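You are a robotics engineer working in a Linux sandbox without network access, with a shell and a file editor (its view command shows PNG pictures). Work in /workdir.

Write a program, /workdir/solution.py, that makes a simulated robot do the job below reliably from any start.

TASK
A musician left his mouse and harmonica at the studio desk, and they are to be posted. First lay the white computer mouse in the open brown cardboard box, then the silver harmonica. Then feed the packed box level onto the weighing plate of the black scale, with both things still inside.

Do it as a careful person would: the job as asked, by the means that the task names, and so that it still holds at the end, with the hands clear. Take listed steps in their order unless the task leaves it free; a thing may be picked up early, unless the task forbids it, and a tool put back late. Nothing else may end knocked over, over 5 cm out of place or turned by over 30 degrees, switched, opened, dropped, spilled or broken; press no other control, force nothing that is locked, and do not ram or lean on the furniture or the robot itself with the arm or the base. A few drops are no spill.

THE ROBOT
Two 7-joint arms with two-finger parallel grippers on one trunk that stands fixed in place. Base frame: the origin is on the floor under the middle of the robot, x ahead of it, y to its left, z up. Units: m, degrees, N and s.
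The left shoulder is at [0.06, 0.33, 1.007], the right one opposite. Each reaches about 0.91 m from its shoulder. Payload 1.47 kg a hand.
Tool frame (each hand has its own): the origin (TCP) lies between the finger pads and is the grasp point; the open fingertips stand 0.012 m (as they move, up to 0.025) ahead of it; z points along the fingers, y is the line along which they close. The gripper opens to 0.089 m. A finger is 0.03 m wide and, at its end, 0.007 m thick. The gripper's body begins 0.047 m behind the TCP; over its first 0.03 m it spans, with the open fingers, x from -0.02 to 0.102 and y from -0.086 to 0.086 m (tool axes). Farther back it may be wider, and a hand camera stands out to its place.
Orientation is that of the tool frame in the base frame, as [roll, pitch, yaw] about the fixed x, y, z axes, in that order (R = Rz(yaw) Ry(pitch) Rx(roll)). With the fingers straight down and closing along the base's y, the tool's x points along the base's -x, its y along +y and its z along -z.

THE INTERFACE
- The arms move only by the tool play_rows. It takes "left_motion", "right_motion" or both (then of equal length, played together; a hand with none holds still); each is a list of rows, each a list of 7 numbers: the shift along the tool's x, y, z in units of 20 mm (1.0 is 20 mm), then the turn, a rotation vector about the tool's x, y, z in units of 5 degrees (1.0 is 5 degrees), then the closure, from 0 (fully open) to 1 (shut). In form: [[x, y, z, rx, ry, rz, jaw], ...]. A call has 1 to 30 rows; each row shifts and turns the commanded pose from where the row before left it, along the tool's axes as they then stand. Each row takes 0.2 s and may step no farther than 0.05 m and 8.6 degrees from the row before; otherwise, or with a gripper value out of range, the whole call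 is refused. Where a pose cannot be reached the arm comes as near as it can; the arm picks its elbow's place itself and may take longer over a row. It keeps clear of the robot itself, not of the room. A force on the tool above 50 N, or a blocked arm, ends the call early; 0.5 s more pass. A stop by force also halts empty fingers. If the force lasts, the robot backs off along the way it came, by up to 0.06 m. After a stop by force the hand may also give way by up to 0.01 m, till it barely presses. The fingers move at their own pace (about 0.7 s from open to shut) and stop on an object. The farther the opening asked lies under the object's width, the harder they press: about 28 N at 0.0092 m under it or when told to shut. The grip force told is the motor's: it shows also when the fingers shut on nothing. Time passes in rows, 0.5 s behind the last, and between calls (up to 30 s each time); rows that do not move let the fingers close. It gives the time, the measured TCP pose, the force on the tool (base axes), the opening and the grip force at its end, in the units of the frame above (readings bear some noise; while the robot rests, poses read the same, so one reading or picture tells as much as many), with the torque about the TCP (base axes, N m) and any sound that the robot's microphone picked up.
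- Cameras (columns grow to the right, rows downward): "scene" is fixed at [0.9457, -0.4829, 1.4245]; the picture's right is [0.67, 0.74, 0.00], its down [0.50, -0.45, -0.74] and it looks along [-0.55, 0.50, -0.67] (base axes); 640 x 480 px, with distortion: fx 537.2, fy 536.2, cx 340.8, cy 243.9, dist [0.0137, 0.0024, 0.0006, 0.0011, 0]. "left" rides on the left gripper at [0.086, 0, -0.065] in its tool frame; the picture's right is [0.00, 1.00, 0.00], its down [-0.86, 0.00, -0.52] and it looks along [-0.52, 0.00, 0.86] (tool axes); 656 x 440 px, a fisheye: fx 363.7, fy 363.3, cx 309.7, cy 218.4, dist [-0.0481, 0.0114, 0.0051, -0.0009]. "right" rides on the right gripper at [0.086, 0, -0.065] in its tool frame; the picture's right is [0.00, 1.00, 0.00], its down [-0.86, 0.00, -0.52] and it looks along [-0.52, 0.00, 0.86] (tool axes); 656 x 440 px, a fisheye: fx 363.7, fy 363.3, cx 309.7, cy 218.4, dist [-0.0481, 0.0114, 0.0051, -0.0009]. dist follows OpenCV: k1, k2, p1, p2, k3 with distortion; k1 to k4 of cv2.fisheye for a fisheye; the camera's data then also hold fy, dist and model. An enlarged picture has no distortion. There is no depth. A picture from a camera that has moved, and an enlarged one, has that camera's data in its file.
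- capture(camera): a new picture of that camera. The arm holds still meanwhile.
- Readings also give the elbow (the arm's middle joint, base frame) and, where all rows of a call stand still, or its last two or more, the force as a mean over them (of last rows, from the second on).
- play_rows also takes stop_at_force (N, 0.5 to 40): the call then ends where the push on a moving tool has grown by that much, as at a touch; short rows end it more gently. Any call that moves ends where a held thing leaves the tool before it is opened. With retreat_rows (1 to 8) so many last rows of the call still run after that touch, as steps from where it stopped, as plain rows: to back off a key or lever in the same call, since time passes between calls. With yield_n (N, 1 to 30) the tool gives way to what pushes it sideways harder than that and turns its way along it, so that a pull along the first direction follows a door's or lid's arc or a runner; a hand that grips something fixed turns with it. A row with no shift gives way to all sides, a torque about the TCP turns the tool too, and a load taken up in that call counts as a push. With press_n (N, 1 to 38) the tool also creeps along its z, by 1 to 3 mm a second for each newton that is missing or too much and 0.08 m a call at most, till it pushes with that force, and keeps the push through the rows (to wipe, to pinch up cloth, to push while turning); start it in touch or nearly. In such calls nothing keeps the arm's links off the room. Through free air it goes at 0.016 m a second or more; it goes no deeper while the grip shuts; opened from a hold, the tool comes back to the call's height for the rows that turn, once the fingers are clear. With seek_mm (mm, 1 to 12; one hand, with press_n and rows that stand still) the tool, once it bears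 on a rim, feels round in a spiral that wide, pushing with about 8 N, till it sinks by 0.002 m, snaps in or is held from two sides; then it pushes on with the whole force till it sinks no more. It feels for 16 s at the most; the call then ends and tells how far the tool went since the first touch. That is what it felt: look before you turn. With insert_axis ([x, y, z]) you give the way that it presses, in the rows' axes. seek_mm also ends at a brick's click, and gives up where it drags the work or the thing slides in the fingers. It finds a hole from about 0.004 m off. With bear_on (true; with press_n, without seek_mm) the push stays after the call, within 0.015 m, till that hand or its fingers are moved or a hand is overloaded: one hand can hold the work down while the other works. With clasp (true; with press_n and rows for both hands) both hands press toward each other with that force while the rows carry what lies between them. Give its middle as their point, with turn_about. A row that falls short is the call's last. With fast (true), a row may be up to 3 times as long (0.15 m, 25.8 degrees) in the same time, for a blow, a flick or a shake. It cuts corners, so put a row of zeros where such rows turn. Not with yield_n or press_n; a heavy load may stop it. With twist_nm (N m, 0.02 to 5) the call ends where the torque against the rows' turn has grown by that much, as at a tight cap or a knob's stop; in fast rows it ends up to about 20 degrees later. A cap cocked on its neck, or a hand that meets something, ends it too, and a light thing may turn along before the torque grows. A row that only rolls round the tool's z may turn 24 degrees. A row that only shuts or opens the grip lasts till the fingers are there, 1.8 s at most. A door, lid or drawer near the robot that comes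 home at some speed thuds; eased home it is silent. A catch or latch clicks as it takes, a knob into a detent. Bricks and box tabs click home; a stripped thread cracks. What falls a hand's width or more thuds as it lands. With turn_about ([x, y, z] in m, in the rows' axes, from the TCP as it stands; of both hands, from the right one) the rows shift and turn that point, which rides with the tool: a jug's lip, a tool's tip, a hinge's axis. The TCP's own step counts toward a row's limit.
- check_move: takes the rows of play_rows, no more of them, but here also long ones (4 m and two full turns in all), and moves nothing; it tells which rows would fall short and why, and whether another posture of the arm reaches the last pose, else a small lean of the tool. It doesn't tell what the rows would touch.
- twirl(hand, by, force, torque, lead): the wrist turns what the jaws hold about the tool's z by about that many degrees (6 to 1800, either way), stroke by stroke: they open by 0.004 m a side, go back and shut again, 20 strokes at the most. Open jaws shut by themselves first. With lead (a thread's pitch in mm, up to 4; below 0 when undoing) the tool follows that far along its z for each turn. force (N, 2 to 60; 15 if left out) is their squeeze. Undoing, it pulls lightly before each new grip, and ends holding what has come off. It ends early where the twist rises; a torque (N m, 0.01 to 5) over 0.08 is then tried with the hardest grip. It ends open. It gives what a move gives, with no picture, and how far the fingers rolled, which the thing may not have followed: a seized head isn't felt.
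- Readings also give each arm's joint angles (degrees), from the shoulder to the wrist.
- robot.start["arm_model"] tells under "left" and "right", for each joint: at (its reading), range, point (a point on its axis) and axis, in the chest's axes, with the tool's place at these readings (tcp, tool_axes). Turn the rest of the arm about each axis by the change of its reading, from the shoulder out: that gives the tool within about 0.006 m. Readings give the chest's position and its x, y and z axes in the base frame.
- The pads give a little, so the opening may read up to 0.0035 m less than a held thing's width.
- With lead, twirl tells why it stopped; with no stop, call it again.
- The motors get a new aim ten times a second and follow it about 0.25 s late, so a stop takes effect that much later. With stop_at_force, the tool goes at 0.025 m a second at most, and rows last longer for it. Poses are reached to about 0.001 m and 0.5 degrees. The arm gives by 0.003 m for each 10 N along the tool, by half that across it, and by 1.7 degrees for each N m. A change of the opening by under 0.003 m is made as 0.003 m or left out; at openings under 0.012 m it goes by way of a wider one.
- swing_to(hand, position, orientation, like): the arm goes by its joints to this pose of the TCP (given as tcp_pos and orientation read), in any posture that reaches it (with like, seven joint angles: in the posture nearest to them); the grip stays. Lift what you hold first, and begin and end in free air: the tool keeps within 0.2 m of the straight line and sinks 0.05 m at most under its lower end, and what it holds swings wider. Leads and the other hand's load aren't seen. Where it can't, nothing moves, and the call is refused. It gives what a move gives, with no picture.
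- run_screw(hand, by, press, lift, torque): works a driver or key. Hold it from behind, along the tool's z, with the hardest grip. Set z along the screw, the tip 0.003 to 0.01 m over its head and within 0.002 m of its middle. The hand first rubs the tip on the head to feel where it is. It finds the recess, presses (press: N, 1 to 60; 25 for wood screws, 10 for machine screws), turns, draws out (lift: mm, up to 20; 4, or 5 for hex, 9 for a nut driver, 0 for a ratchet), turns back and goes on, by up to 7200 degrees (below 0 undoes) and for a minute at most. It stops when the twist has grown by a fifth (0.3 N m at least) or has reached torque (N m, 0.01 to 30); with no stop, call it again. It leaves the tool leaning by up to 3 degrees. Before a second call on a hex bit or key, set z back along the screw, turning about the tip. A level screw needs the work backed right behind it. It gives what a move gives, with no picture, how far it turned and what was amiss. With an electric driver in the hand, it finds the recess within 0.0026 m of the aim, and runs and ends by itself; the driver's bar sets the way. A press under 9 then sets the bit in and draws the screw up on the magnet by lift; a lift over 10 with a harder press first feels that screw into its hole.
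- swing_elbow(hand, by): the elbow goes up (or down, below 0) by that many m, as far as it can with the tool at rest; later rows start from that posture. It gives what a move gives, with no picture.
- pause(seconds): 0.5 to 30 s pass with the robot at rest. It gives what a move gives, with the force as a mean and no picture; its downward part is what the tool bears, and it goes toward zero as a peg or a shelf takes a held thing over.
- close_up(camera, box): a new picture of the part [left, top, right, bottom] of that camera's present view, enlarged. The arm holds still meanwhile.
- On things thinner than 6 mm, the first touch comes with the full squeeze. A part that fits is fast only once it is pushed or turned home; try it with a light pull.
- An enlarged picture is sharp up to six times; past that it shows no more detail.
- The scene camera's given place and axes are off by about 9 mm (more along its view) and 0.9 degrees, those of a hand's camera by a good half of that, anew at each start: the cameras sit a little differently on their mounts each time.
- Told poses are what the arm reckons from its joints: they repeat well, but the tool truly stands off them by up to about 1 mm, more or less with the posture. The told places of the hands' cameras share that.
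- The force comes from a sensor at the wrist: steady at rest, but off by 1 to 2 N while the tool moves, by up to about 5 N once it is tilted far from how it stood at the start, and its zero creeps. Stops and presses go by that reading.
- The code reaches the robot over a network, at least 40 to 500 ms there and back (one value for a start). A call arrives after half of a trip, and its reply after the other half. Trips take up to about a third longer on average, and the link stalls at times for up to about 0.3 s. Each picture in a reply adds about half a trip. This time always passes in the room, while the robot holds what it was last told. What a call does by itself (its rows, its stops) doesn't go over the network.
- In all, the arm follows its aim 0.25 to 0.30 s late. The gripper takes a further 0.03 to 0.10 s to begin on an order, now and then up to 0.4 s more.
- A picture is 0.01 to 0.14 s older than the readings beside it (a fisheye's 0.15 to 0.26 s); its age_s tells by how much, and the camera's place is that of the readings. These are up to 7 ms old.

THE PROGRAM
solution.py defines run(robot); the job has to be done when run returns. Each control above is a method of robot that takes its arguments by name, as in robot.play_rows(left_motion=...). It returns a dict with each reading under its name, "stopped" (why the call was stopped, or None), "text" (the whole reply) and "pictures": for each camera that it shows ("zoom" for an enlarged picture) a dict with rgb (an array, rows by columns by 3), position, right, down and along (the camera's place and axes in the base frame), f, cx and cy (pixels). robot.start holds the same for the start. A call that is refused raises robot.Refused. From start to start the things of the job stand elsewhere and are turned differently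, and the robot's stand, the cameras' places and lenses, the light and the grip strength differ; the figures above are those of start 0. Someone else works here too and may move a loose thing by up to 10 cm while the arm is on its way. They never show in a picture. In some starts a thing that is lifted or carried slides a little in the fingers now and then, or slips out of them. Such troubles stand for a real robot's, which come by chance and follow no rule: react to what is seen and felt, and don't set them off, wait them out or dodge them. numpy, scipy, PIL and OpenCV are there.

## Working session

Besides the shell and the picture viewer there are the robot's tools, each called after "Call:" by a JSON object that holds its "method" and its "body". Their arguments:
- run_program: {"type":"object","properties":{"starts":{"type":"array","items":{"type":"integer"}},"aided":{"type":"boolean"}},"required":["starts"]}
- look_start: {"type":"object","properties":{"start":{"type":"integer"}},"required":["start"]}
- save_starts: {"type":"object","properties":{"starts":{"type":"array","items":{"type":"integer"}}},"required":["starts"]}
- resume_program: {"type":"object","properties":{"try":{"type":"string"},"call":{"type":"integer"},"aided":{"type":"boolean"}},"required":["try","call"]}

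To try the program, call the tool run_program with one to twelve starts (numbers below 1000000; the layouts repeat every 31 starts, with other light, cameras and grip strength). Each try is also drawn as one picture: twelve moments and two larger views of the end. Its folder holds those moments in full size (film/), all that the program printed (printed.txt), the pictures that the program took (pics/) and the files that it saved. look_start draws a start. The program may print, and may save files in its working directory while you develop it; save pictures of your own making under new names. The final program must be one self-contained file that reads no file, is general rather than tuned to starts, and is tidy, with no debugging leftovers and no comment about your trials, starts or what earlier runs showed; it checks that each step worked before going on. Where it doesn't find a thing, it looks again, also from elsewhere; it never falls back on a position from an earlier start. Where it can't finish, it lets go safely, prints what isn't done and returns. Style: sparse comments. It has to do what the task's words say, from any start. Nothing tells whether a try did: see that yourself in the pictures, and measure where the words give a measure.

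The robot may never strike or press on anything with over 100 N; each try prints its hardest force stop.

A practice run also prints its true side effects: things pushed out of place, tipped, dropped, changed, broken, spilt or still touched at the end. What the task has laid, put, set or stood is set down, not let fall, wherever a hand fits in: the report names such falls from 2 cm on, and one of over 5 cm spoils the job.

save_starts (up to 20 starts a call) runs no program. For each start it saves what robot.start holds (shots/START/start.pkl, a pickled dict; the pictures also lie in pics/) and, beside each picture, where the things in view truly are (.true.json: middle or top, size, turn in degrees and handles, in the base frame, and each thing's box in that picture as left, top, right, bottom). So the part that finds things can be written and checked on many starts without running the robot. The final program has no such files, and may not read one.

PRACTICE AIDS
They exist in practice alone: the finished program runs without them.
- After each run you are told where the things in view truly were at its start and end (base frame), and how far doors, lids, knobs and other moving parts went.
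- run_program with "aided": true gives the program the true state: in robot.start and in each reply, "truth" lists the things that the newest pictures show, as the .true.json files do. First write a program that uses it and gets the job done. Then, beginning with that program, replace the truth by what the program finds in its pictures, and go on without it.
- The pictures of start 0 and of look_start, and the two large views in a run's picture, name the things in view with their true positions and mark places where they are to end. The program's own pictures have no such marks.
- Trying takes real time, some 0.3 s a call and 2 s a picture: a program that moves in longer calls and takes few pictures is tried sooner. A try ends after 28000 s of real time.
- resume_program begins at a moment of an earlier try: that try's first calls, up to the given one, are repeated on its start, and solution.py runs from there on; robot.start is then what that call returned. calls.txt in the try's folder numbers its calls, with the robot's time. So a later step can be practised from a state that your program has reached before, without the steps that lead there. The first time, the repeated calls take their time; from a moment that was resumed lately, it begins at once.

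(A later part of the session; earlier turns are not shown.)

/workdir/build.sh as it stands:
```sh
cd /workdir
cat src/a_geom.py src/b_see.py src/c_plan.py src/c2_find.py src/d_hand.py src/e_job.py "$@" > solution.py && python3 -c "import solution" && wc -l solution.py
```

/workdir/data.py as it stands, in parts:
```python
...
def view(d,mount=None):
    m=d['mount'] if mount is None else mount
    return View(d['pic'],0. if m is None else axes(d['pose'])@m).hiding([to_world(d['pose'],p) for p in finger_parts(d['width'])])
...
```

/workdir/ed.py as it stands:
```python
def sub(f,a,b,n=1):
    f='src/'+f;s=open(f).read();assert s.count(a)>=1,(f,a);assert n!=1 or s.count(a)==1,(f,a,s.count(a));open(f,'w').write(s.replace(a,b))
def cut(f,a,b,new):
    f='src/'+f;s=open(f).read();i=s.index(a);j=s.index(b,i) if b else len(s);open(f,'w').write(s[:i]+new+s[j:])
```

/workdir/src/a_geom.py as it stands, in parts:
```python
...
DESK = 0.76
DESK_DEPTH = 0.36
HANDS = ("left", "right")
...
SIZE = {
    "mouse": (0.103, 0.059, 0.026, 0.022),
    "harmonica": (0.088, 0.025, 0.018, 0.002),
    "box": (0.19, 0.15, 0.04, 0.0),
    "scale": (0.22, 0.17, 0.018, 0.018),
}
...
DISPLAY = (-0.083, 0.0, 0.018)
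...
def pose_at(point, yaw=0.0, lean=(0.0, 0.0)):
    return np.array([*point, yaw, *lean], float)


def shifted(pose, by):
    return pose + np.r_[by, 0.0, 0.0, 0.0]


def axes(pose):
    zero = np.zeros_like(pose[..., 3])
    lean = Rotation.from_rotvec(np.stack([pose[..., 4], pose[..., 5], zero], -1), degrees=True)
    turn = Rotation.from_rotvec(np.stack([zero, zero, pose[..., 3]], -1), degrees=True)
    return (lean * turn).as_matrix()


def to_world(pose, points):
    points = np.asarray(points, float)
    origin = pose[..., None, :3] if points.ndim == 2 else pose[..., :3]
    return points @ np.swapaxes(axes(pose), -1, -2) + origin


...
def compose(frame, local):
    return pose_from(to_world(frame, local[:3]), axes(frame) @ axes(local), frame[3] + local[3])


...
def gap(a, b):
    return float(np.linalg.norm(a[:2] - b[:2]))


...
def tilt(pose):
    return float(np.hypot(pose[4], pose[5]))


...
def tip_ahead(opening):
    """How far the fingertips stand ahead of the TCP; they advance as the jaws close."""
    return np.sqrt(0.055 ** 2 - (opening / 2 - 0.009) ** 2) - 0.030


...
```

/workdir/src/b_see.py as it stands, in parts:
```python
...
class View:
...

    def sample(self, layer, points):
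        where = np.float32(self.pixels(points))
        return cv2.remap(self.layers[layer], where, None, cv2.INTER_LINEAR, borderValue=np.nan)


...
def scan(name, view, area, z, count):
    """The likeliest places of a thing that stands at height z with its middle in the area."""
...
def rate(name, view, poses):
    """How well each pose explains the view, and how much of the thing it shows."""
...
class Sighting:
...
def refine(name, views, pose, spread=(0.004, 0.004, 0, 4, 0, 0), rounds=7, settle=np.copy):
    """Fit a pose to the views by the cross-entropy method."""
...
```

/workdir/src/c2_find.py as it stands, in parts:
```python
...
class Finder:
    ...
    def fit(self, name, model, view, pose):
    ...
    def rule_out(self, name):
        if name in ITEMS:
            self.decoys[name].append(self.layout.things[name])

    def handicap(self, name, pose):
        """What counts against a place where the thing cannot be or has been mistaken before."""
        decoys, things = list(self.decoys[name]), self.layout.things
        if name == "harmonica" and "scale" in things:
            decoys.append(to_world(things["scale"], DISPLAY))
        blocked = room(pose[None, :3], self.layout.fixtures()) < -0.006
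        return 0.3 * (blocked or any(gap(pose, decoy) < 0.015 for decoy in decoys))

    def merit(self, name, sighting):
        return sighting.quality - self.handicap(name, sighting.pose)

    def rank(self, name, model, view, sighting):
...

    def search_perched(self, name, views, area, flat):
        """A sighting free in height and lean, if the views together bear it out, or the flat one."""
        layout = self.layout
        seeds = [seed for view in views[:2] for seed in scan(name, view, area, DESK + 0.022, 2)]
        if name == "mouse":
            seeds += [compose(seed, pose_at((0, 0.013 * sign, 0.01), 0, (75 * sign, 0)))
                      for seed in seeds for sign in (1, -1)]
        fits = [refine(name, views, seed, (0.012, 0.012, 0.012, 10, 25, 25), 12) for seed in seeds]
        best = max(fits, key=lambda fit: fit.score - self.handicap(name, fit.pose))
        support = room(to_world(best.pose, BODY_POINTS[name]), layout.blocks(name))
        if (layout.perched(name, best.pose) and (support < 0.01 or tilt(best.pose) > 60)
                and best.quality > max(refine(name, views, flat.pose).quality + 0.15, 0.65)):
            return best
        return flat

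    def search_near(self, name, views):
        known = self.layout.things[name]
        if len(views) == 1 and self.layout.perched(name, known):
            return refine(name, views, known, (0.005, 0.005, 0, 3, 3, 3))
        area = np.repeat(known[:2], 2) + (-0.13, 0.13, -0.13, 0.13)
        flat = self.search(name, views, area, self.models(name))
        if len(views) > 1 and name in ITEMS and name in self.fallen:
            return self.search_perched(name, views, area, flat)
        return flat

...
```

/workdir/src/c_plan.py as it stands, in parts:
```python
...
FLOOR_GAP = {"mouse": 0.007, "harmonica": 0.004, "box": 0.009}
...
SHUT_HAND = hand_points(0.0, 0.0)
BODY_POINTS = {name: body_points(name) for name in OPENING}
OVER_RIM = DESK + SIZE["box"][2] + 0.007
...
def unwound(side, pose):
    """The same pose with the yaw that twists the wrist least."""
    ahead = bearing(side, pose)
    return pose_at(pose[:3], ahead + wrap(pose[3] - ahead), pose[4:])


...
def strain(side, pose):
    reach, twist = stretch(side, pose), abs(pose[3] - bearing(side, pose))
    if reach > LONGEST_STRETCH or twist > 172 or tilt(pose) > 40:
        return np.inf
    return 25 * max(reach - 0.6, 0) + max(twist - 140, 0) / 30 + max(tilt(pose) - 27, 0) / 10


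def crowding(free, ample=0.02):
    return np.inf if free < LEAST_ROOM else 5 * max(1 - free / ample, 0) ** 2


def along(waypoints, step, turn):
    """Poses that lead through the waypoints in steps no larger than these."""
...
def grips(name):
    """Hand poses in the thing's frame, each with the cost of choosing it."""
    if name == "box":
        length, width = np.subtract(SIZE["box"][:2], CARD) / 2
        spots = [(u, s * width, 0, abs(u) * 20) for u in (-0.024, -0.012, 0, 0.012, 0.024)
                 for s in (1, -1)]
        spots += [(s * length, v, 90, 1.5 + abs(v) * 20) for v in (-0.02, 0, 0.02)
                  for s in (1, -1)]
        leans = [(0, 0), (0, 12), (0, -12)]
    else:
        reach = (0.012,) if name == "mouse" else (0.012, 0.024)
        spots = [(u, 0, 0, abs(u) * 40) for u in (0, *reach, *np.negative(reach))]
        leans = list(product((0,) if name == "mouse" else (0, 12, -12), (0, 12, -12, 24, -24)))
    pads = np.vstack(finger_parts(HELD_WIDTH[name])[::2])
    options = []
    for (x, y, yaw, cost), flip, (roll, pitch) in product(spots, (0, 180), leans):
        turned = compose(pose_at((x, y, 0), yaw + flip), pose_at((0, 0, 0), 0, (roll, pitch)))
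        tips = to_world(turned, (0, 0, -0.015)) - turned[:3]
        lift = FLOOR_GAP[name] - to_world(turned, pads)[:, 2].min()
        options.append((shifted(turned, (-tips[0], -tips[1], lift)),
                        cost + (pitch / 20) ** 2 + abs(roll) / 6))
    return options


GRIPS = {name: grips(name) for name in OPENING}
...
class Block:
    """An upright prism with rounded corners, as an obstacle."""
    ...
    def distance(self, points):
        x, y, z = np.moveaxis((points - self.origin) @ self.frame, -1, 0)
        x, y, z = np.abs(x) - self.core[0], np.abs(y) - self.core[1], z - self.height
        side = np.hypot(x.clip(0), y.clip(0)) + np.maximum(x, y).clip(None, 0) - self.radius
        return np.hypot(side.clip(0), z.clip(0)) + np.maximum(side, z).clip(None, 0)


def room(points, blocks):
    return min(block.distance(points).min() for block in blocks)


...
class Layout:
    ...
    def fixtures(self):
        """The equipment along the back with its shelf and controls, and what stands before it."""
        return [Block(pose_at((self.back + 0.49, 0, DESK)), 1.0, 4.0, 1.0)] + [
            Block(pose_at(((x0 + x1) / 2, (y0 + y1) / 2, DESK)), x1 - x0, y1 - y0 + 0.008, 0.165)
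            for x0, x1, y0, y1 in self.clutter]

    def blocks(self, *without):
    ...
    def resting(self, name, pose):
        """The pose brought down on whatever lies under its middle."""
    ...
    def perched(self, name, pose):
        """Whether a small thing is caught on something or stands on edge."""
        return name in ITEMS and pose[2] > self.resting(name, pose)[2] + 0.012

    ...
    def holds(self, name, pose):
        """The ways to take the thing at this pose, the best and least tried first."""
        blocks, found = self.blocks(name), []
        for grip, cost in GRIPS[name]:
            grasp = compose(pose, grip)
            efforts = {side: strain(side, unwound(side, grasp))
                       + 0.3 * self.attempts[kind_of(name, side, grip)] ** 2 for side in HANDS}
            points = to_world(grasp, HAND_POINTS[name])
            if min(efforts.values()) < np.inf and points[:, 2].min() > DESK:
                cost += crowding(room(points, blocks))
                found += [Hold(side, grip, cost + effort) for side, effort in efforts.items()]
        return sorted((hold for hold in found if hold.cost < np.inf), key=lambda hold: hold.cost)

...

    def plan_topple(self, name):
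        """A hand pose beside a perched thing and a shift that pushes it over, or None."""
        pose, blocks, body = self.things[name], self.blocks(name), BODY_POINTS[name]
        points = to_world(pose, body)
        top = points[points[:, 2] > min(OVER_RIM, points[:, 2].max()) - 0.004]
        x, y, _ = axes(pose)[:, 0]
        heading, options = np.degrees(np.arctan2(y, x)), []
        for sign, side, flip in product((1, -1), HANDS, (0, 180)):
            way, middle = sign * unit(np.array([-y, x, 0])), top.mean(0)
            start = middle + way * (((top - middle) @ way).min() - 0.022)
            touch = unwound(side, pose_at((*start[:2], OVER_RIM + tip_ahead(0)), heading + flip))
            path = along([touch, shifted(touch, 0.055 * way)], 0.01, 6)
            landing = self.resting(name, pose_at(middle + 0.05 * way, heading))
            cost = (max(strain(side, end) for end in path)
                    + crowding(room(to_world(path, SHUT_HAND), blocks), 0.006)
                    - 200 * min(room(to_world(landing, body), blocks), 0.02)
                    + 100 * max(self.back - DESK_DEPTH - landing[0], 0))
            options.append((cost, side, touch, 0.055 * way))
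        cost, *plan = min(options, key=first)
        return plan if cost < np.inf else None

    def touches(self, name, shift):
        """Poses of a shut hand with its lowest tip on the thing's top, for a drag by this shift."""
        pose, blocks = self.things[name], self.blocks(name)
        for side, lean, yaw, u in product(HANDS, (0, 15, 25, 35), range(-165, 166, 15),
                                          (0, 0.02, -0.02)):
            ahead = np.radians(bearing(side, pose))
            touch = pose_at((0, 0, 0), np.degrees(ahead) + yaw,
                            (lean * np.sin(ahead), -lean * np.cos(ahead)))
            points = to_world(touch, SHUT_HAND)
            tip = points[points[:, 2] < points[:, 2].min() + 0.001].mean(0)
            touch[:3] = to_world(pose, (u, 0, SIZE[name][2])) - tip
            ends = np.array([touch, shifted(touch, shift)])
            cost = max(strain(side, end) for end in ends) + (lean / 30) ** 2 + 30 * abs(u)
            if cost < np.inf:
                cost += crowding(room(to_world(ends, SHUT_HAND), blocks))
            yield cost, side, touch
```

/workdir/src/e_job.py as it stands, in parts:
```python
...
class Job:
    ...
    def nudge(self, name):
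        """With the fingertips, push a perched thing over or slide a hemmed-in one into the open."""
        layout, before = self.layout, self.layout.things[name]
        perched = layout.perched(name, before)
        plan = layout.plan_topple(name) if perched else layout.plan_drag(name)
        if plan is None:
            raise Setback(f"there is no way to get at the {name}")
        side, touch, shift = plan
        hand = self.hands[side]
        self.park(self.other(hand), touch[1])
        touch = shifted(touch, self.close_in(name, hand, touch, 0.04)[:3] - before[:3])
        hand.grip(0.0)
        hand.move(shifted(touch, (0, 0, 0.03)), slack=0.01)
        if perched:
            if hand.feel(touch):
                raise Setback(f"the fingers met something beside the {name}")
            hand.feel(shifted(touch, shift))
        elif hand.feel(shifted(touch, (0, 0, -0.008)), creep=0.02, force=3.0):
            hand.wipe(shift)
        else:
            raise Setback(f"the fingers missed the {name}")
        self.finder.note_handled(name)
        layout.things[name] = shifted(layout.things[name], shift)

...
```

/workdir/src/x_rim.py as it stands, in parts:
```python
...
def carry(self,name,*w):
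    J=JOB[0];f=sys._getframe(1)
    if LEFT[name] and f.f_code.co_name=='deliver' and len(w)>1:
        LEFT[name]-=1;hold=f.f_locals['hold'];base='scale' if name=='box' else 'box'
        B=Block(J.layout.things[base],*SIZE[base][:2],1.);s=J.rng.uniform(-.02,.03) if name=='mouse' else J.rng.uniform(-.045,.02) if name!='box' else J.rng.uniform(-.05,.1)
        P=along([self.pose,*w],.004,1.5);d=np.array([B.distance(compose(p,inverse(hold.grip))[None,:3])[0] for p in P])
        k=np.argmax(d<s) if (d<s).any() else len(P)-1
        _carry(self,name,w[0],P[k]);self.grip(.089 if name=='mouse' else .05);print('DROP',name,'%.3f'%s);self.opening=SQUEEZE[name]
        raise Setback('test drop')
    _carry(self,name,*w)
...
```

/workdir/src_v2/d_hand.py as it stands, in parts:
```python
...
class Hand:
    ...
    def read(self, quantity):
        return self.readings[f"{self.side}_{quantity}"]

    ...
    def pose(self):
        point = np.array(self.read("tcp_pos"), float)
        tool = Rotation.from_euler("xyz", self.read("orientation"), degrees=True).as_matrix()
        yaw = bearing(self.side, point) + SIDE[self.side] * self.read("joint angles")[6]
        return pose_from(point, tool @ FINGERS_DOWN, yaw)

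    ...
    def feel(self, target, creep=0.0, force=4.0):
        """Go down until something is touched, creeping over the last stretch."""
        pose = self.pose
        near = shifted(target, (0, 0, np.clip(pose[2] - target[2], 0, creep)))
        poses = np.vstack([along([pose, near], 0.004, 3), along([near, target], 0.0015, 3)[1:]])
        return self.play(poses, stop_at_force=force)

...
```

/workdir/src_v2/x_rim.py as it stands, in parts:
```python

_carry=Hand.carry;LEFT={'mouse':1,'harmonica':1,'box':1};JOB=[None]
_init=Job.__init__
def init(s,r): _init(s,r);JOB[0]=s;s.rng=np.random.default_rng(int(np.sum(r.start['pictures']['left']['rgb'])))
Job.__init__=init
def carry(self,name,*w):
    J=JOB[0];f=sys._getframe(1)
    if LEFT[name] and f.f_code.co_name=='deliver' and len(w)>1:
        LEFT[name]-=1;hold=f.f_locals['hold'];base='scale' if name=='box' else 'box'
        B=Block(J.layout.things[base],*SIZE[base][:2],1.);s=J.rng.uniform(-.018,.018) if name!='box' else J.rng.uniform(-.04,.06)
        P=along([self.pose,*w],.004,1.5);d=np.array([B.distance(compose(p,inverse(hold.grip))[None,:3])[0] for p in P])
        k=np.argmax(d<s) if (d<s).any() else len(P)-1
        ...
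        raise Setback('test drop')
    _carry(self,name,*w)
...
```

```bash
cd /workdir && cat > e2.py <<'E'
exec(open('ed.py').read())
f='c2_find.py'
cut(f,'    def search_perched(','    def search_near(','''    def search_perched(self, name, views, area, flat):
        """A sighting free in height and lean if the views together demand it, else the flat one."""
        layout, box = self.layout, self.layout.things["box"]
        views = [view.aligned("box", box) for view in views]
        seeds = [seed for view in views[:2] for seed in scan(name, view, area, DESK + 0.022, 2)]
        if name == "mouse":
            seeds += [compose(seed, pose_at((0, 0.013 * sign, 0.01), 0, (75 * sign, 0)))
                      for seed in seeds for sign in (1, -1)]
        fits = [refine(name, views, seed, (0.012, 0.012, 0.012, 10, 25, 25), 12) for seed in seeds]
        best = max(fits, key=lambda fit: self.merit(name, fit) * fit.seen)
        gain = self.merit(name, best) - self.merit(name, refine(name, views, flat.pose))
        outside = Block(box, *SIZE["box"][:2], 1).distance(to_world(best.pose, BODY_POINTS[name]))
        across_rim = outside.min() < -0.006 and outside.max() > 0.003
        if layout.perched(name, best.pose) and best.quality > 0.62:
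            return best if gain > (0.1 if across_rim else 0.28) else flat
        return flat

''')
sub(f,'''        return 0.3 * (blocked or any(gap(pose, decoy) < 0.015 for decoy in decoys))''',
'''        known = any(np.linalg.norm(pose[:3] - decoy[:3]) < 0.015 for decoy in decoys)
        return 0.3 * (blocked or known)''')
sub('b_see.py','''    def sample(self''','''    def aligned(self, name, pose):
        """The same view, shifted so that it agrees with the others on where this thing is."""
        other, sighting = copy(self), refine(name, [self], pose)
        if sighting.quality > 0.45:
            other.position = self.position + pose[:3] - sighting.pose[:3]
        return other

    def sample(self''')
sub('c_plan.py','pose[2] > self.resting(name, pose)[2] + 0.012','pose[2] > self.resting(name, pose)[2] + 0.014')
sub('e_job.py','''            hand.feel(shifted(touch, shift))
''','''            hand.feel(shifted(touch, shift))
            self.finder.rule_out(name)
''')
E
python3 e2.py; sh build.sh; python3 t22.py 2 > o2.txt 2>&1 & python3 t22.py 6 > o6.txt 2>&1; wait; cut -c1-100 o2.txt; echo; cut -c1-70 o6.txt
```

```text
1348 solution.py
013_start0   h z0.772 tilt 90 | q0.65 err [ 5  2 -2] tilt  0 in0 
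013_start1   m z0.813 tilt  0 | q0.99 err [0 1 0] tilt 11 in0 grasp left [316.  11.  -2.]
013_start1   h z0.794 tilt 32 | q0.94 err [0 0 0] tilt 29 in0 grasp right [121. -15.  -9.]
013_start14  m z0.795 tilt 34 | q0.99 err [ 2 -2  0] tilt 27 in0 grasp left [ 82. -27.   2.]
013_start18  m z0.792 tilt 29 | q0.99 err [ 0 -3  3] tilt 22 in0 grasp left [262. -22.   1.]
013_start2   h z0.805 tilt  9 | q0.63 err [ 12   3 -32] tilt  0 in0 
013_start29  h z0.772 tilt 90 | q0.79 err [-8  8 -2] tilt  0 in0 
013_start4   m z0.792 tilt 28 | q0.99 err [ 0 -1  0] tilt 20 in0 grasp left [243. -19.   7.]
013_start7   h z0.793 tilt 29 | q0.91 err [0 0 0] tilt 23 in0 topple ['left', array([ 0.43, -0.06,  
012_start37  m z0.790 tilt 77 | q0.95 err [0 1 7] tilt118 in0 topple ['left', array([ 0.52,  0.07,  
012_start38  m z0.789 tilt 90 | q0.80 err [-2  0 11] tilt106 in0 topple ['left', array([ 0.45,  0.11
012_start39  m z0.813 tilt  0 | q0.99 err [0 0 1] tilt  6 in0 grasp left [231. -11.   1.]
012_start40  m z0.797 tilt 31 | q0.94 err [0 0 2] tilt 25 in0 grasp left [221. -20.  15.]
012_start33  h z0.793 tilt 30 | q0.90 err [0 0 0] tilt 24 in0 grasp left [337. -13. -21.]

013_start0   h z0.772 tilt 90 | q0.65 err [ 5  2 -2] tilt  0 in0 
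013_start1   m z0.813 tilt  0 | q0.96 err [0 0 1] tilt  3 in0 grasp ri
013_start1   h z0.794 tilt 32 | q0.89 err [1 0 0] tilt 29 in0 grasp le
013_start14  m z0.795 tilt 34 | q0.97 err [ 2 -1  0] tilt 29 in0 grasp
013_start18  m z0.792 tilt 29 | q0.97 err [0 0 0] tilt 24 in0 grasp ri
013_start2   h z0.805 tilt  8 | q0.62 err [ 18   0 -32] tilt  0 in0 
013_start29  h z0.772 tilt 90 | q0.89 err [ 1  2 -2] tilt  0 in0 
013_start4   m z0.792 tilt 28 | q0.98 err [0 0 0] tilt 21 in0 grasp le
013_start7   h z0.793 tilt 29 | q0.84 err [0 1 0] tilt 23 in0 grasp le
012_start37  m z0.790 tilt 77 | q0.85 err [-1  1  8] tilt118 in0 toppl
012_start38  m z0.789 tilt 90 | q0.74 err [-2  1 11] tilt104 in0 toppl
012_start39  m z0.813 tilt  0 | q0.99 err [0 0 1] tilt  6 in0 grasp le
012_start40  m z0.797 tilt 31 | q0.94 err [0 0 2] tilt 25 in0 grasp le
012_start33  h z0.793 tilt 30 | q0.90 err [0 0 0] tilt 24 in0 grasp le
```

```bash
cd /workdir && cat > e3.py <<'E'
exec(open('ed.py').read())
f='c2_find.py'
cut(f,'    def handicap(','    def merit(','''    def handicap(self, name, pose):
        """What counts against a place where the thing cannot be or has been mistaken before."""
        decoys, things, solids = list(self.decoys[name]), self.layout.things, self.layout.fixtures()
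        if name == "harmonica" and "scale" in things:
            decoys.append(to_world(things["scale"], DISPLAY))
        if name == "harmonica" and "mouse" in self.handled:
            solids.append(Block(things["mouse"], *SIZE["mouse"]))
        mistaken = any(np.linalg.norm(pose[:3] - decoy[:3]) < 0.015 for decoy in decoys)
        return 0.3 * (mistaken or room(pose[None, :3], solids) < -0.006)

''')
sub(f,'''        seeds = [seed for view in views[:2] for seed in scan(name, view, area, DESK + 0.022, 2)]
''','''        seeds = [seed for view in views[:2] for seed in scan(name, view, area, DESK + 0.03, 3)]
''')
E
python3 e3.py; sh build.sh; python3 t22.py 2 > o2.txt 2>&1 & python3 t22.py 6 > o6.txt 2>&1; wait; cut -c1-70 o2.txt | paste - <(cut -c30-70 o6.txt)
```

```text
1349 solution.py
013_start0   h z0.772 tilt 90 | q0.65 err [ 5  2 -2] tilt  0 in0 	 | q0.65 err [ 5  2 -2] tilt  0 in0 
013_start1   m z0.813 tilt  0 | q0.99 err [0 1 0] tilt 11 in0 grasp ri	 | q0.95 err [ 0 -1  1] tilt  3 in0 grasp
013_start1   h z0.794 tilt 32 | q0.94 err [1 0 0] tilt 29 in0 grasp ri	 | q0.89 err [1 0 0] tilt 29 in0 grasp le
013_start14  m z0.795 tilt 34 | q0.99 err [ 2 -2  0] tilt 27 in0 grasp	 | q0.97 err [ 2 -1  0] tilt 29 in0 grasp
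013_start18  m z0.792 tilt 29 | q0.99 err [ 0 -3  3] tilt 22 in0 grasp	 | q0.97 err [0 0 0] tilt 24 in0 grasp ri
013_start2   h z0.805 tilt  9 | q0.63 err [ 12   3 -32] tilt  0 in0 	 | q0.62 err [ 18   0 -32] tilt  0 in0 
013_start29  h z0.772 tilt 90 | q0.79 err [-8  8 -2] tilt  0 in0 	 | q0.89 err [ 1  2 -2] tilt  0 in0 
013_start4   m z0.792 tilt 28 | q0.99 err [0 0 0] tilt 20 in0 grasp le	 | q0.98 err [0 0 0] tilt 21 in0 grasp le
013_start7   h z0.793 tilt 29 | q0.91 err [0 0 0] tilt 23 in0 grasp le	 | q0.84 err [0 1 0] tilt 23 in0 grasp le
012_start37  m z0.790 tilt 77 | q0.95 err [0 1 7] tilt 62 in0 topple [	 | q0.85 err [-1  1  8] tilt118 in0 toppl
012_start38  m z0.789 tilt 90 | q0.80 err [-2  0 11] tilt106 in0 toppl	 | q0.74 err [-2  1 11] tilt104 in0 toppl
012_start39  m z0.813 tilt  0 | q0.99 err [0 0 1] tilt  6 in0 grasp le	 | q0.99 err [0 0 1] tilt  6 in0 grasp le
012_start40  m z0.797 tilt 31 | q0.94 err [0 0 2] tilt 25 in0 grasp le	 | q0.94 err [0 0 2] tilt 25 in0 grasp le
012_start33  h z0.793 tilt 30 | q0.90 err [0 0 0] tilt 24 in0 grasp le	 | q0.90 err [0 0 0] tilt 24 in0 grasp le
```

```bash
cd /workdir && cat > e4.py <<'E'
exec(open('ed.py').read())
f='c2_find.py'
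sub(f,'''DESK + 0.03, 3)]
''','''DESK + 0.022, 2)]
        seeds.append(pose_at((*layout.things[name][:2], DESK + 0.035), layout.things[name][3]))
''')
E
python3 e4.py; sh build.sh; for n in 2 3 4 6; do python3 t22.py $n 013_start2 | cut -c1-100; done; grep SET runs/013_start2/moves.txt
```

```text
1350 solution.py
013_start2   h z0.805 tilt  9 | q0.72 err [ 2 -3 -4] tilt 16 in0 topple ['left', array([  0.6 ,   0.
013_start29  h z0.772 tilt 90 | q0.79 err [-8  8 -2] tilt  0 in0 
013_start2   h z0.805 tilt  8 | q0.62 err [ 17   1 -32] tilt  0 in0 
013_start29  h z0.772 tilt 90 | q0.79 err [-8  8 -2] tilt  0 in0 
013_start2   h z0.805 tilt  8 | q0.62 err [ 18   0 -32] tilt  0 in0 
013_start29  h z0.772 tilt 90 | q0.79 err [-8  8 -2] tilt  0 in0 
013_start2   h z0.805 tilt  8 | q0.62 err [ 18   0 -32] tilt  0 in0 
013_start29  h z0.772 tilt 90 | q0.89 err [ 1  2 -2] tilt  0 in0 
# SET mouse 12 0.8200000000000004 [0.5364410638635386, 0.07748585804201367, 0.7630000000000001, -9.220193650199391, -0.0, 0.0]
# SET harmonica 20 0.8200000000000004 [0.5727433537165573, -0.039925741553153496, 0.763, 149.30000000000004, -0.0, 0.0]
```

```bash
cd /workdir && cat > e5.py <<'E'
exec(open('ed.py').read())
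f='c2_find.py'
cut(f,'        outside = Block(','    def search_near(','''        points = to_world(best.pose, BODY_POINTS[name])
        outside = Block(box, *SIZE["box"][:2], 1).distance(points)
        across_rim = outside.min() < -0.006 and outside.max() > 0.003
        borne = name == "mouse" or room(points, layout.blocks(name)) < 0.005
        if not (layout.perched(name, best.pose) and borne and best.quality > 0.45
                and gain > (0.1 if across_rim else 0.28)):
            return flat
        ratings = [rate(name, view, best.pose[None])[:, 0] for view in views]
        return Sighting(best.pose, *max(ratings, key=first))

''')
E
python3 e5.py; sh build.sh src/y_log.py src/x_rim.py;  python3 t22.py 2 > o2.txt 2>&1 & python3 t22.py 6 > o6.txt 2>&1; wait; cut -c1-70 o2.txt | paste - <(cut -c30-70 o6.txt); python3 lg.py 014_start40 | grep -A22 "TRUTH.*0.792\], 62" | grep -v -E "travel|scale"| cut -c1-140 | head -40
```

```text
1420 solution.py
013_start0   h z0.772 tilt 90 | q0.65 err [ 5  2 -2] tilt  0 in0 	 | q0.65 err [ 5  2 -2] tilt  0 in0 
013_start1   m z0.813 tilt  0 | q1.00 err [0 1 0] tilt 11 in0 grasp ri	 | q0.99 err [0 0 1] tilt  3 in0 grasp ri
013_start1   h z0.794 tilt 32 | q0.97 err [0 0 0] tilt 29 in0 grasp ri	 | q0.98 err [1 0 0] tilt 29 in0 grasp le
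013_start14  m z0.795 tilt 34 | q0.99 err [ 2 -2  0] tilt 27 in0 grasp	 | q0.99 err [ 2 -1  0] tilt 29 in0 grasp
013_start18  m z0.792 tilt 29 | q0.99 err [ 0 -3  3] tilt 22 in0 grasp	 | q0.99 err [0 0 0] tilt 24 in0 grasp ri
013_start2   h z0.805 tilt  9 | q0.81 err [ 2 -3 -4] tilt 16 in0 toppl	 | q0.88 err [ 1  0 -1] tilt 11 in0 toppl
013_start29  h z0.772 tilt 90 | q0.79 err [-8  8 -2] tilt  0 in0 	 | q0.89 err [ 1  2 -2] tilt  0 in0 
013_start4   m z0.792 tilt 28 | q0.99 err [ 0 -1  0] tilt 20 in0 grasp	 | q0.99 err [0 0 0] tilt 21 in0 grasp le
013_start7   h z0.793 tilt 29 | q0.96 err [0 0 0] tilt 23 in0 topple [	 | q0.96 err [0 1 0] tilt 23 in0 grasp le
012_start37  m z0.790 tilt 77 | q0.99 err [0 1 7] tilt118 in0 topple [	 | q0.99 err [-1  1  8] tilt118 in0 toppl
012_start38  m z0.789 tilt 90 | q0.93 err [-2  0 11] tilt106 in0 toppl	 | q0.92 err [-2  1 11] tilt104 in0 toppl
012_start39  m z0.813 tilt  0 | q0.99 err [0 0 1] tilt  6 in0 grasp le	 | q0.99 err [0 0 1] tilt  6 in0 grasp le
012_start40  m z0.797 tilt 31 | q0.96 err [0 0 2] tilt 25 in0 grasp le	 | q0.96 err [0 0 2] tilt 25 in0 grasp le
012_start33  h z0.793 tilt 30 | q0.90 err [0 0 0] tilt 24 in0 grasp le	 | q0.90 err [0 0 0] tilt 24 in0 grasp le
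# TRUTH {'com': ([0.444, -0.027, 0.776], -42.0, 0), 'har': ([0.491, -0.123, 0.792], 62.0, 28), 'mai': ([0.463, -0.046, 0.78], -42.0, 0)}
160.9 l close_in n1 0.466 -0.099 0.982 64 0 0 w0.0403 
162.2 l close_in n2 0.467 -0.099 0.922 64 0 0 w0.0403 
164.3 l nudge n1 0.467 -0.099 0.922 64 0 0 w0.0000 
166.5 l nudge n2 0.454 -0.134 0.862 64 -0 -0 w0.0000 
170.0 l nudge n9 0.452 -0.135 0.830 64 -0 -0 w0.0000 
173.9 l nudge n15 0.503 -0.158 0.832 64 -0 -0 w0.0000 
175.8 l rise n5 0.504 -0.157 0.979 64 -0 -0 w0.0000 
186.1 l look_from n1 0.439 0.180 1.119 -180 -0 0 w0.0890 
# box search_desk look 25 0.476 -0.079 0.76 155 0 0 q0.78 seen1.00 ERR -1 2 0 -1
# mouse search_desk look 25 0.451 -0.064 0.763 65.2 0 0 q0.99 seen1.00 ERR -1 3 0 0
# harmonica search_desk look 25 0.54 -0.137 0.763 82.4 0 0 q0.96 seen1.00 ERR 6 4 0 11
# TRUTH {'com': ([0.452, -0.067, 0.776], -25.0, 0), 'har': ([0.534, -0.141, 0.79], 71.0, 25), 'mai': ([0.477, -0.081, 0.78], -24.0, 0)}
201.1 l close_in n1 0.529 -0.122 0.978 -104 -1 -16 w0.0419 
202.6 l close_in n2 0.529 -0.122 0.916 -104 -1 -15 w0.0419 
204.6 l take n2 0.530 -0.150 0.874 -106 4 -12 w0.0419 
```

```bash
cd /workdir && cat > e6.py <<'E'
exec(open('ed.py').read())
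f='c_plan.py'
cut(f,'    def plan_topple(','    def touches(','''    def plan_topple(self, name):
        """A hand pose beside a perched thing and a shift that pushes it down flat, or None."""
        pose, blocks, body = self.things[name], self.blocks(name), BODY_POINTS[name]
        points = to_world(pose, body)
        top = points[points[:, 2] > min(OVER_RIM, points[:, 2].max()) - 0.004]
        heading = np.degrees(np.arctan2(*axes(pose)[1::-1, 0]))
        options = []
        for turn, side, flip in product((90, -90, 0, 180), HANDS, (90, -90)):
            way = axes(pose_at((0, 0, 0), heading + turn))[:, 0]
            start = top.mean(0) + way * (((top - top.mean(0)) @ way).min() - 0.022)
            start[2] = OVER_RIM + tip_ahead(0)
            touch = unwound(side, pose_at(start, heading + turn + flip))
            path = along([touch, shifted(touch, 0.05 * way)], 0.01, 6)
            landing = self.resting(name, pose_at(points.mean(0) + 0.035 * way, heading))
            cost = (max(strain(side, step) for step in path)
                    + crowding(room(to_world(path, SHUT_HAND), blocks), 0.006)
                    - 200 * min(room(to_world(landing, body), blocks), 0.02)
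                    + 100 * max(self.back - DESK_DEPTH - landing[0], 0)
                    + 6 * (tilt(pose) > 45 and turn % 180 == 0))
            options.append((cost, side, touch, 0.05 * way))
        cost, *plan = min(options, key=first)
        return plan if cost < np.inf else None

''')
sub(f,'else (0.012, 0.024)','else (0.016, 0.032)')
E
cp src/c_plan.py /tmp/c_plan_old.py; python3 e6.py; sed -i 's/else (0.016, 0.032)/else (0.012, 0.024, 0.033)/' src/c_plan.py; sh build.sh src/y_log.py src/x_rim.py; python3 t22.py 2 | grep -E "topple| h " | cut -c1-170;  cat t3.py
```

```text
1422 solution.py
013_start0   h z0.772 tilt 90 | q0.65 err [ 5  2 -2] tilt  0 in0 
013_start1   h z0.794 tilt 32 | q0.97 err [0 0 0] tilt 29 in0 grasp right [121. -15.  -9.]
013_start2   h z0.805 tilt  9 | q0.81 err [ 2 -3 -4] tilt 16 in0 topple ['left', array([  0.6 ,   0.  ,   0.83, -24.21,   0.  ,   0.  ]), array([-0.02, -0.05,  0.  ])]
013_start29  h z0.772 tilt 90 | q0.79 err [-8  8 -2] tilt  0 in0 
013_start7   h z0.793 tilt 29 | q0.96 err [0 0 0] tilt 23 in0 grasp right [42.  0. -1.]
012_start37  m z0.790 tilt 77 | q0.99 err [0 1 7] tilt118 in0 topple ['left', array([ 0.52,  0.07,  0.83, -1.54,  0.  ,  0.  ]), array([0.  , 0.05, 0.  ])]
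012_start38  m z0.789 tilt 90 | q0.93 err [-2  0 11] tilt106 in0 topple ['left', array([ 4.5000e-01,  1.1000e-01,  8.3000e-01, -1.4484e+02,  0.0000e+00,
012_start33  h z0.793 tilt 30 | q0.90 err [0 0 0] tilt 24 in0 grasp left [337. -13. -21.]
import time,sys
exec(open('t1.py').read().split("if __name__")[0]+open('src/c_plan.py').read())
def lay(s):
    T=cam.truth(s);L=Layout();L.things={n:tp(T,n) for n in NM};dx=T['kitchen scale']['centre'][0]-.55
    L.back=.818+dx;m=dict(centre=[.717+dx,.402+T['kitchen scale']['centre'][1]],yaw=-92);L.clutter=[Block(pose_at((*m['centre'][:2],DESK),m['yaw']),.215+.012,.075+.02,.165)]
    return L
def sim(L,out):
    for n in ('mouse','harmonica','box'):
        for k in range(3):
            t=time.time();P=h=L.plan_transfer(n)
            if h: break
            d=L.plan_drag(n) if n!='box' else None
            if not d: out.append(f'{n[0]} FAIL');return False
            out.append(f'DRAG {n[0]} {d[0][0]} {(d[2][:2]*100).round().tolist()} lean{tilt(d[1]):.0f} {time.time()-t:.1f}s');L.things[n]=shifted(L.things[n],d[2])
        else: out.append('FAIL3');return False
        h=P.hold;st=unwound(h.side,compose(L.things[n],h.grip));end=P.end;r=P.route;c=0
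        out.append(f'{n[0]}:{h.side[0]} u{h.grip[0]*1000:.0f} l{h.grip[4]:.0f},{h.grip[5]:.0f} c{h.cost:.1f} d{end[3]-st[3]:.0f} z{(r[0][2]-st[2])*1000:.0f} {time.time()-t:.1f}s')
        L.things[n]=compose(end,inverse(h.grip))
    return True
if __name__=='__main__':
  print(len(SHUT_HAND),{k:len(v) for k,v in GRIPS.items()})
  for s in range(31):
    out=[];sim(lay(s),out);print(s,' | '.join(out))
```

```bash
cd /workdir && cat > e7.py <<'E'
exec(open('ed.py').read())
f='c_plan.py'
sub(f,'''        blocks, found = self.blocks(name), []
        for grip, cost in GRIPS[name]:
''','''        blocks, found = self.blocks(name), []
        higher = max(0.008 - FLOOR_GAP[name], 0) * self.perched(name, pose)
        for grip, cost in GRIPS[name]:
            grip = shifted(grip, (0, 0, higher))
''')
E
python3 e7.py; sh build.sh src/y_log.py src/x_rim.py
sed -i 's/L.clutter=\[Block.*/L.clutter=[(m["centre"][0]-.048,L.back,m["centre"][1]-.11,m["centre"][1]+.11)]/' t3.py; python3 t3.py > o3.txt & python3 t22.py 2 013_start2 | cut -c1-120; wait; sed 's/ [0-9.]*s//g' o3.txt
```

```text
1424 solution.py
013_start2   h z0.805 tilt  9 | q0.81 err [ 2 -3 -4] tilt 16 in0 topple ['left', array([  0.6 ,   0.  ,   0.83, -24.21, 
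013_start29  h z0.772 tilt 90 | q0.79 err [-8  8 -2] tilt  0 in0 
1454 {'mouse': 30, 'harmonica': 210, 'box': 96}
0 m:l u-3 l0,-12 c0.4 d-7 z50 | h:r u-36 l0,-12 c2.0 d-83 z53 | b:r u94 l0,0 c1.7 d-5 z40
1 m:l u0 l0,0 c0.3 d-73 z50 | h:r u0 l0,0 c0.0 d22 z53 | b:r u94 l0,0 c2.0 d61 z40
2 m:l u-3 l0,-12 c0.4 d-28 z50 | h:r u0 l0,0 c0.0 d43 z53 | b:r u-94 l0,0 c1.7 d16 z40
3 m:l u-3 l0,-12 c0.4 d-12 z50 | h:r u33 l0,0 c1.3 d-17 z53 | b:r u94 l0,0 c1.7 d0 z40
4 m:l u0 l0,0 c0.3 d51 z50 | h:r u0 l0,0 c0.0 d-77 z53 | b:r u94 l0,0 c1.7 d117 z40
5 m:l u0 l0,0 c0.3 d14 z50 | h:l u-6 l-0,-24 c2.3 d20 z53 | b:r u94 l0,0 c1.7 d-26 z40
6 m:l u0 l0,0 c0.3 d-10 z50 | h:r u36 l0,12 c2.5 d-72 z53 | b:r u94 l0,0 c1.7 d-2 z40
7 m:l u0 l0,0 c0.3 d21 z50 | h:r u-3 l0,-12 c0.6 d-30 z53 | b:r u-24 l0,0 c2.0 d-33 z40
8 m:l u0 l0,0 c0.3 d44 z50 | h:r u18 l0,24 c2.0 d54 z53 | b:r u24 l0,0 c2.0 d-56 z40
9 m:l u0 l0,0 c0.3 d35 z50 | h:r u3 l0,12 c0.6 d-88 z53 | b:r u24 l0,0 c2.0 d-47 z40
10 m:r u-3 l-0,-12 c0.4 d-18 z50 | h:r u0 l0,0 c0.4 d12 z53 | b:r u94 l0,0 c1.7 d6 z40
11 m:l u0 l0,0 c0.3 d51 z50 | h:r u36 l0,12 c2.0 d56 z53 | b:r u-94 l0,0 c1.7 d117 z40
12 m:l u-3 l0,-12 c0.4 d-16 z50 | h:r u33 l12,-0 c7.3 d-163 z53 | b:r u-94 l0,0 c1.7 d4 z40
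13 m:l u0 l0,0 c0.3 d-28 z50 | h:r u-3 l0,-12 c1.2 d-93 z53 | b:r u-94 l0,0 c1.7 d16 z40
14 m:l u0 l0,0 c0.3 d66 z50 | h:r u24 l12,0 c3.5 d110 z53 | b:r u-94 l0,0 c1.7 d-78 z40
15 m:l u-3 l0,-12 c0.4 d-11 z50 | h:r u-36 l0,-12 c2.5 d63 z53 | b:r u-94 l0,0 c1.7 d-1 z40
16 m:l u0 l0,0 c0.3 d58 z50 | h:r u-27 l-0,-12 c1.6 d24 z53 | b:r u-24 l0,0 c2.0 d-70 z40
17 m:l u-3 l0,-12 c0.4 d-41 z50 | DRAG h r [-5.0, 0.0] lean25 | h:r u-3 l-0,-12 c0.4 d94 z53 | b:r u94 l0,0 c1.7 d29 z40
18 m:l u0 l0,0 c0.3 d66 z50 | h:r u39 l0,24 c2.8 d66 z53 | b:r u94 l0,0 c1.7 d102 z40
19 m:l u0 l0,0 c0.3 d77 z50 | h:r u0 l0,0 c0.0 d35 z53 | b:r u-94 l0,0 c1.7 d-89 z40
20 m:l u-3 l0,-12 c0.4 d-67 z50 | h:r u15 l0,12 c2.0 d-19 z53 | b:l u94 l0,0 c2.0 d55 z40
21 m:l u-3 l0,-12 c0.4 d-45 z50 | h:r u0 l0,0 c0.0 d-19 z53 | b:r u94 l0,0 c1.7 d33 z40
22 m:l u0 l0,0 c0.3 d78 z50 | h:r u0 l0,0 c0.0 d30 z53 | b:r u94 l0,0 c1.7 d-90 z40
23 m:l u0 l0,0 c0.3 d87 z50 | DRAG h r [-7.0, -7.0] lean35 | h:r u0 l12,0 c2.1 d172 z53 | b:r u-94 l0,0 c1.7 d-99 z40
24 m:l u-3 l0,-12 c0.4 d-12 z50 | h:r u15 l0,12 c0.9 d55 z53 | b:r u94 l0,0 c1.7 d0 z40
25 m:l u0 l0,0 c0.3 d14 z50 | h:r u15 l0,12 c1.0 d-42 z53 | b:r u94 l0,0 c1.7 d-26 z40
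26 m:l u0 l0,0 c0.3 d68 z50 | DRAG h r [-4.0, -2.0] lean25 | h:r u3 l0,12 c0.4 d24 z53 | b:l u94 l0,0 c1.7 d100 z40
27 m:l u-3 l0,-12 c0.4 d-31 z50 | h:r u0 l0,0 c0.2 d92 z53 | b:r u-94 l0,0 c1.7 d19 z40
28 m:l u0 l0,0 c0.3 d-22 z50 | DRAG h r [-7.0, 0.0] lean25 | h:r u3 l0,12 c0.4 d-47 z53 | b:r u-94 l0,0 c1.7 d10 z40
29 m:l u0 l0,0 c0.3 d-18 z50 | h:r u-15 l-0,-12 c1.4 d133 z53 | b:r u24 l0,0 c2.0 d6 z40
30 m:l u0 l0,0 c0.3 d-15 z50 | h:r u-3 l-0,-12 c1.4 d-9 z53 | b:r u-94 l0,0 c1.7 d3 z40
```

```bash
cd /workdir && python3 - <<'E'
exec(open('ed.py').read())
sub('c_plan.py','(u, 0, 0, abs(u) * 40)','(u, 0, 0, (u / 0.022) ** 2)')
s=open('src/x_rim.py').read()
s=s.replace("J.rng.uniform(-.02,.03)","J.rng.uniform(-.012,.02)").replace("J.rng.uniform(-.045,.02)","J.rng.uniform(-.025,.012)")
open('src/x_rim.py','w').write(s)
E
sh build.sh src/y_log.py src/x_rim.py
```

```text
1424 solution.py
```

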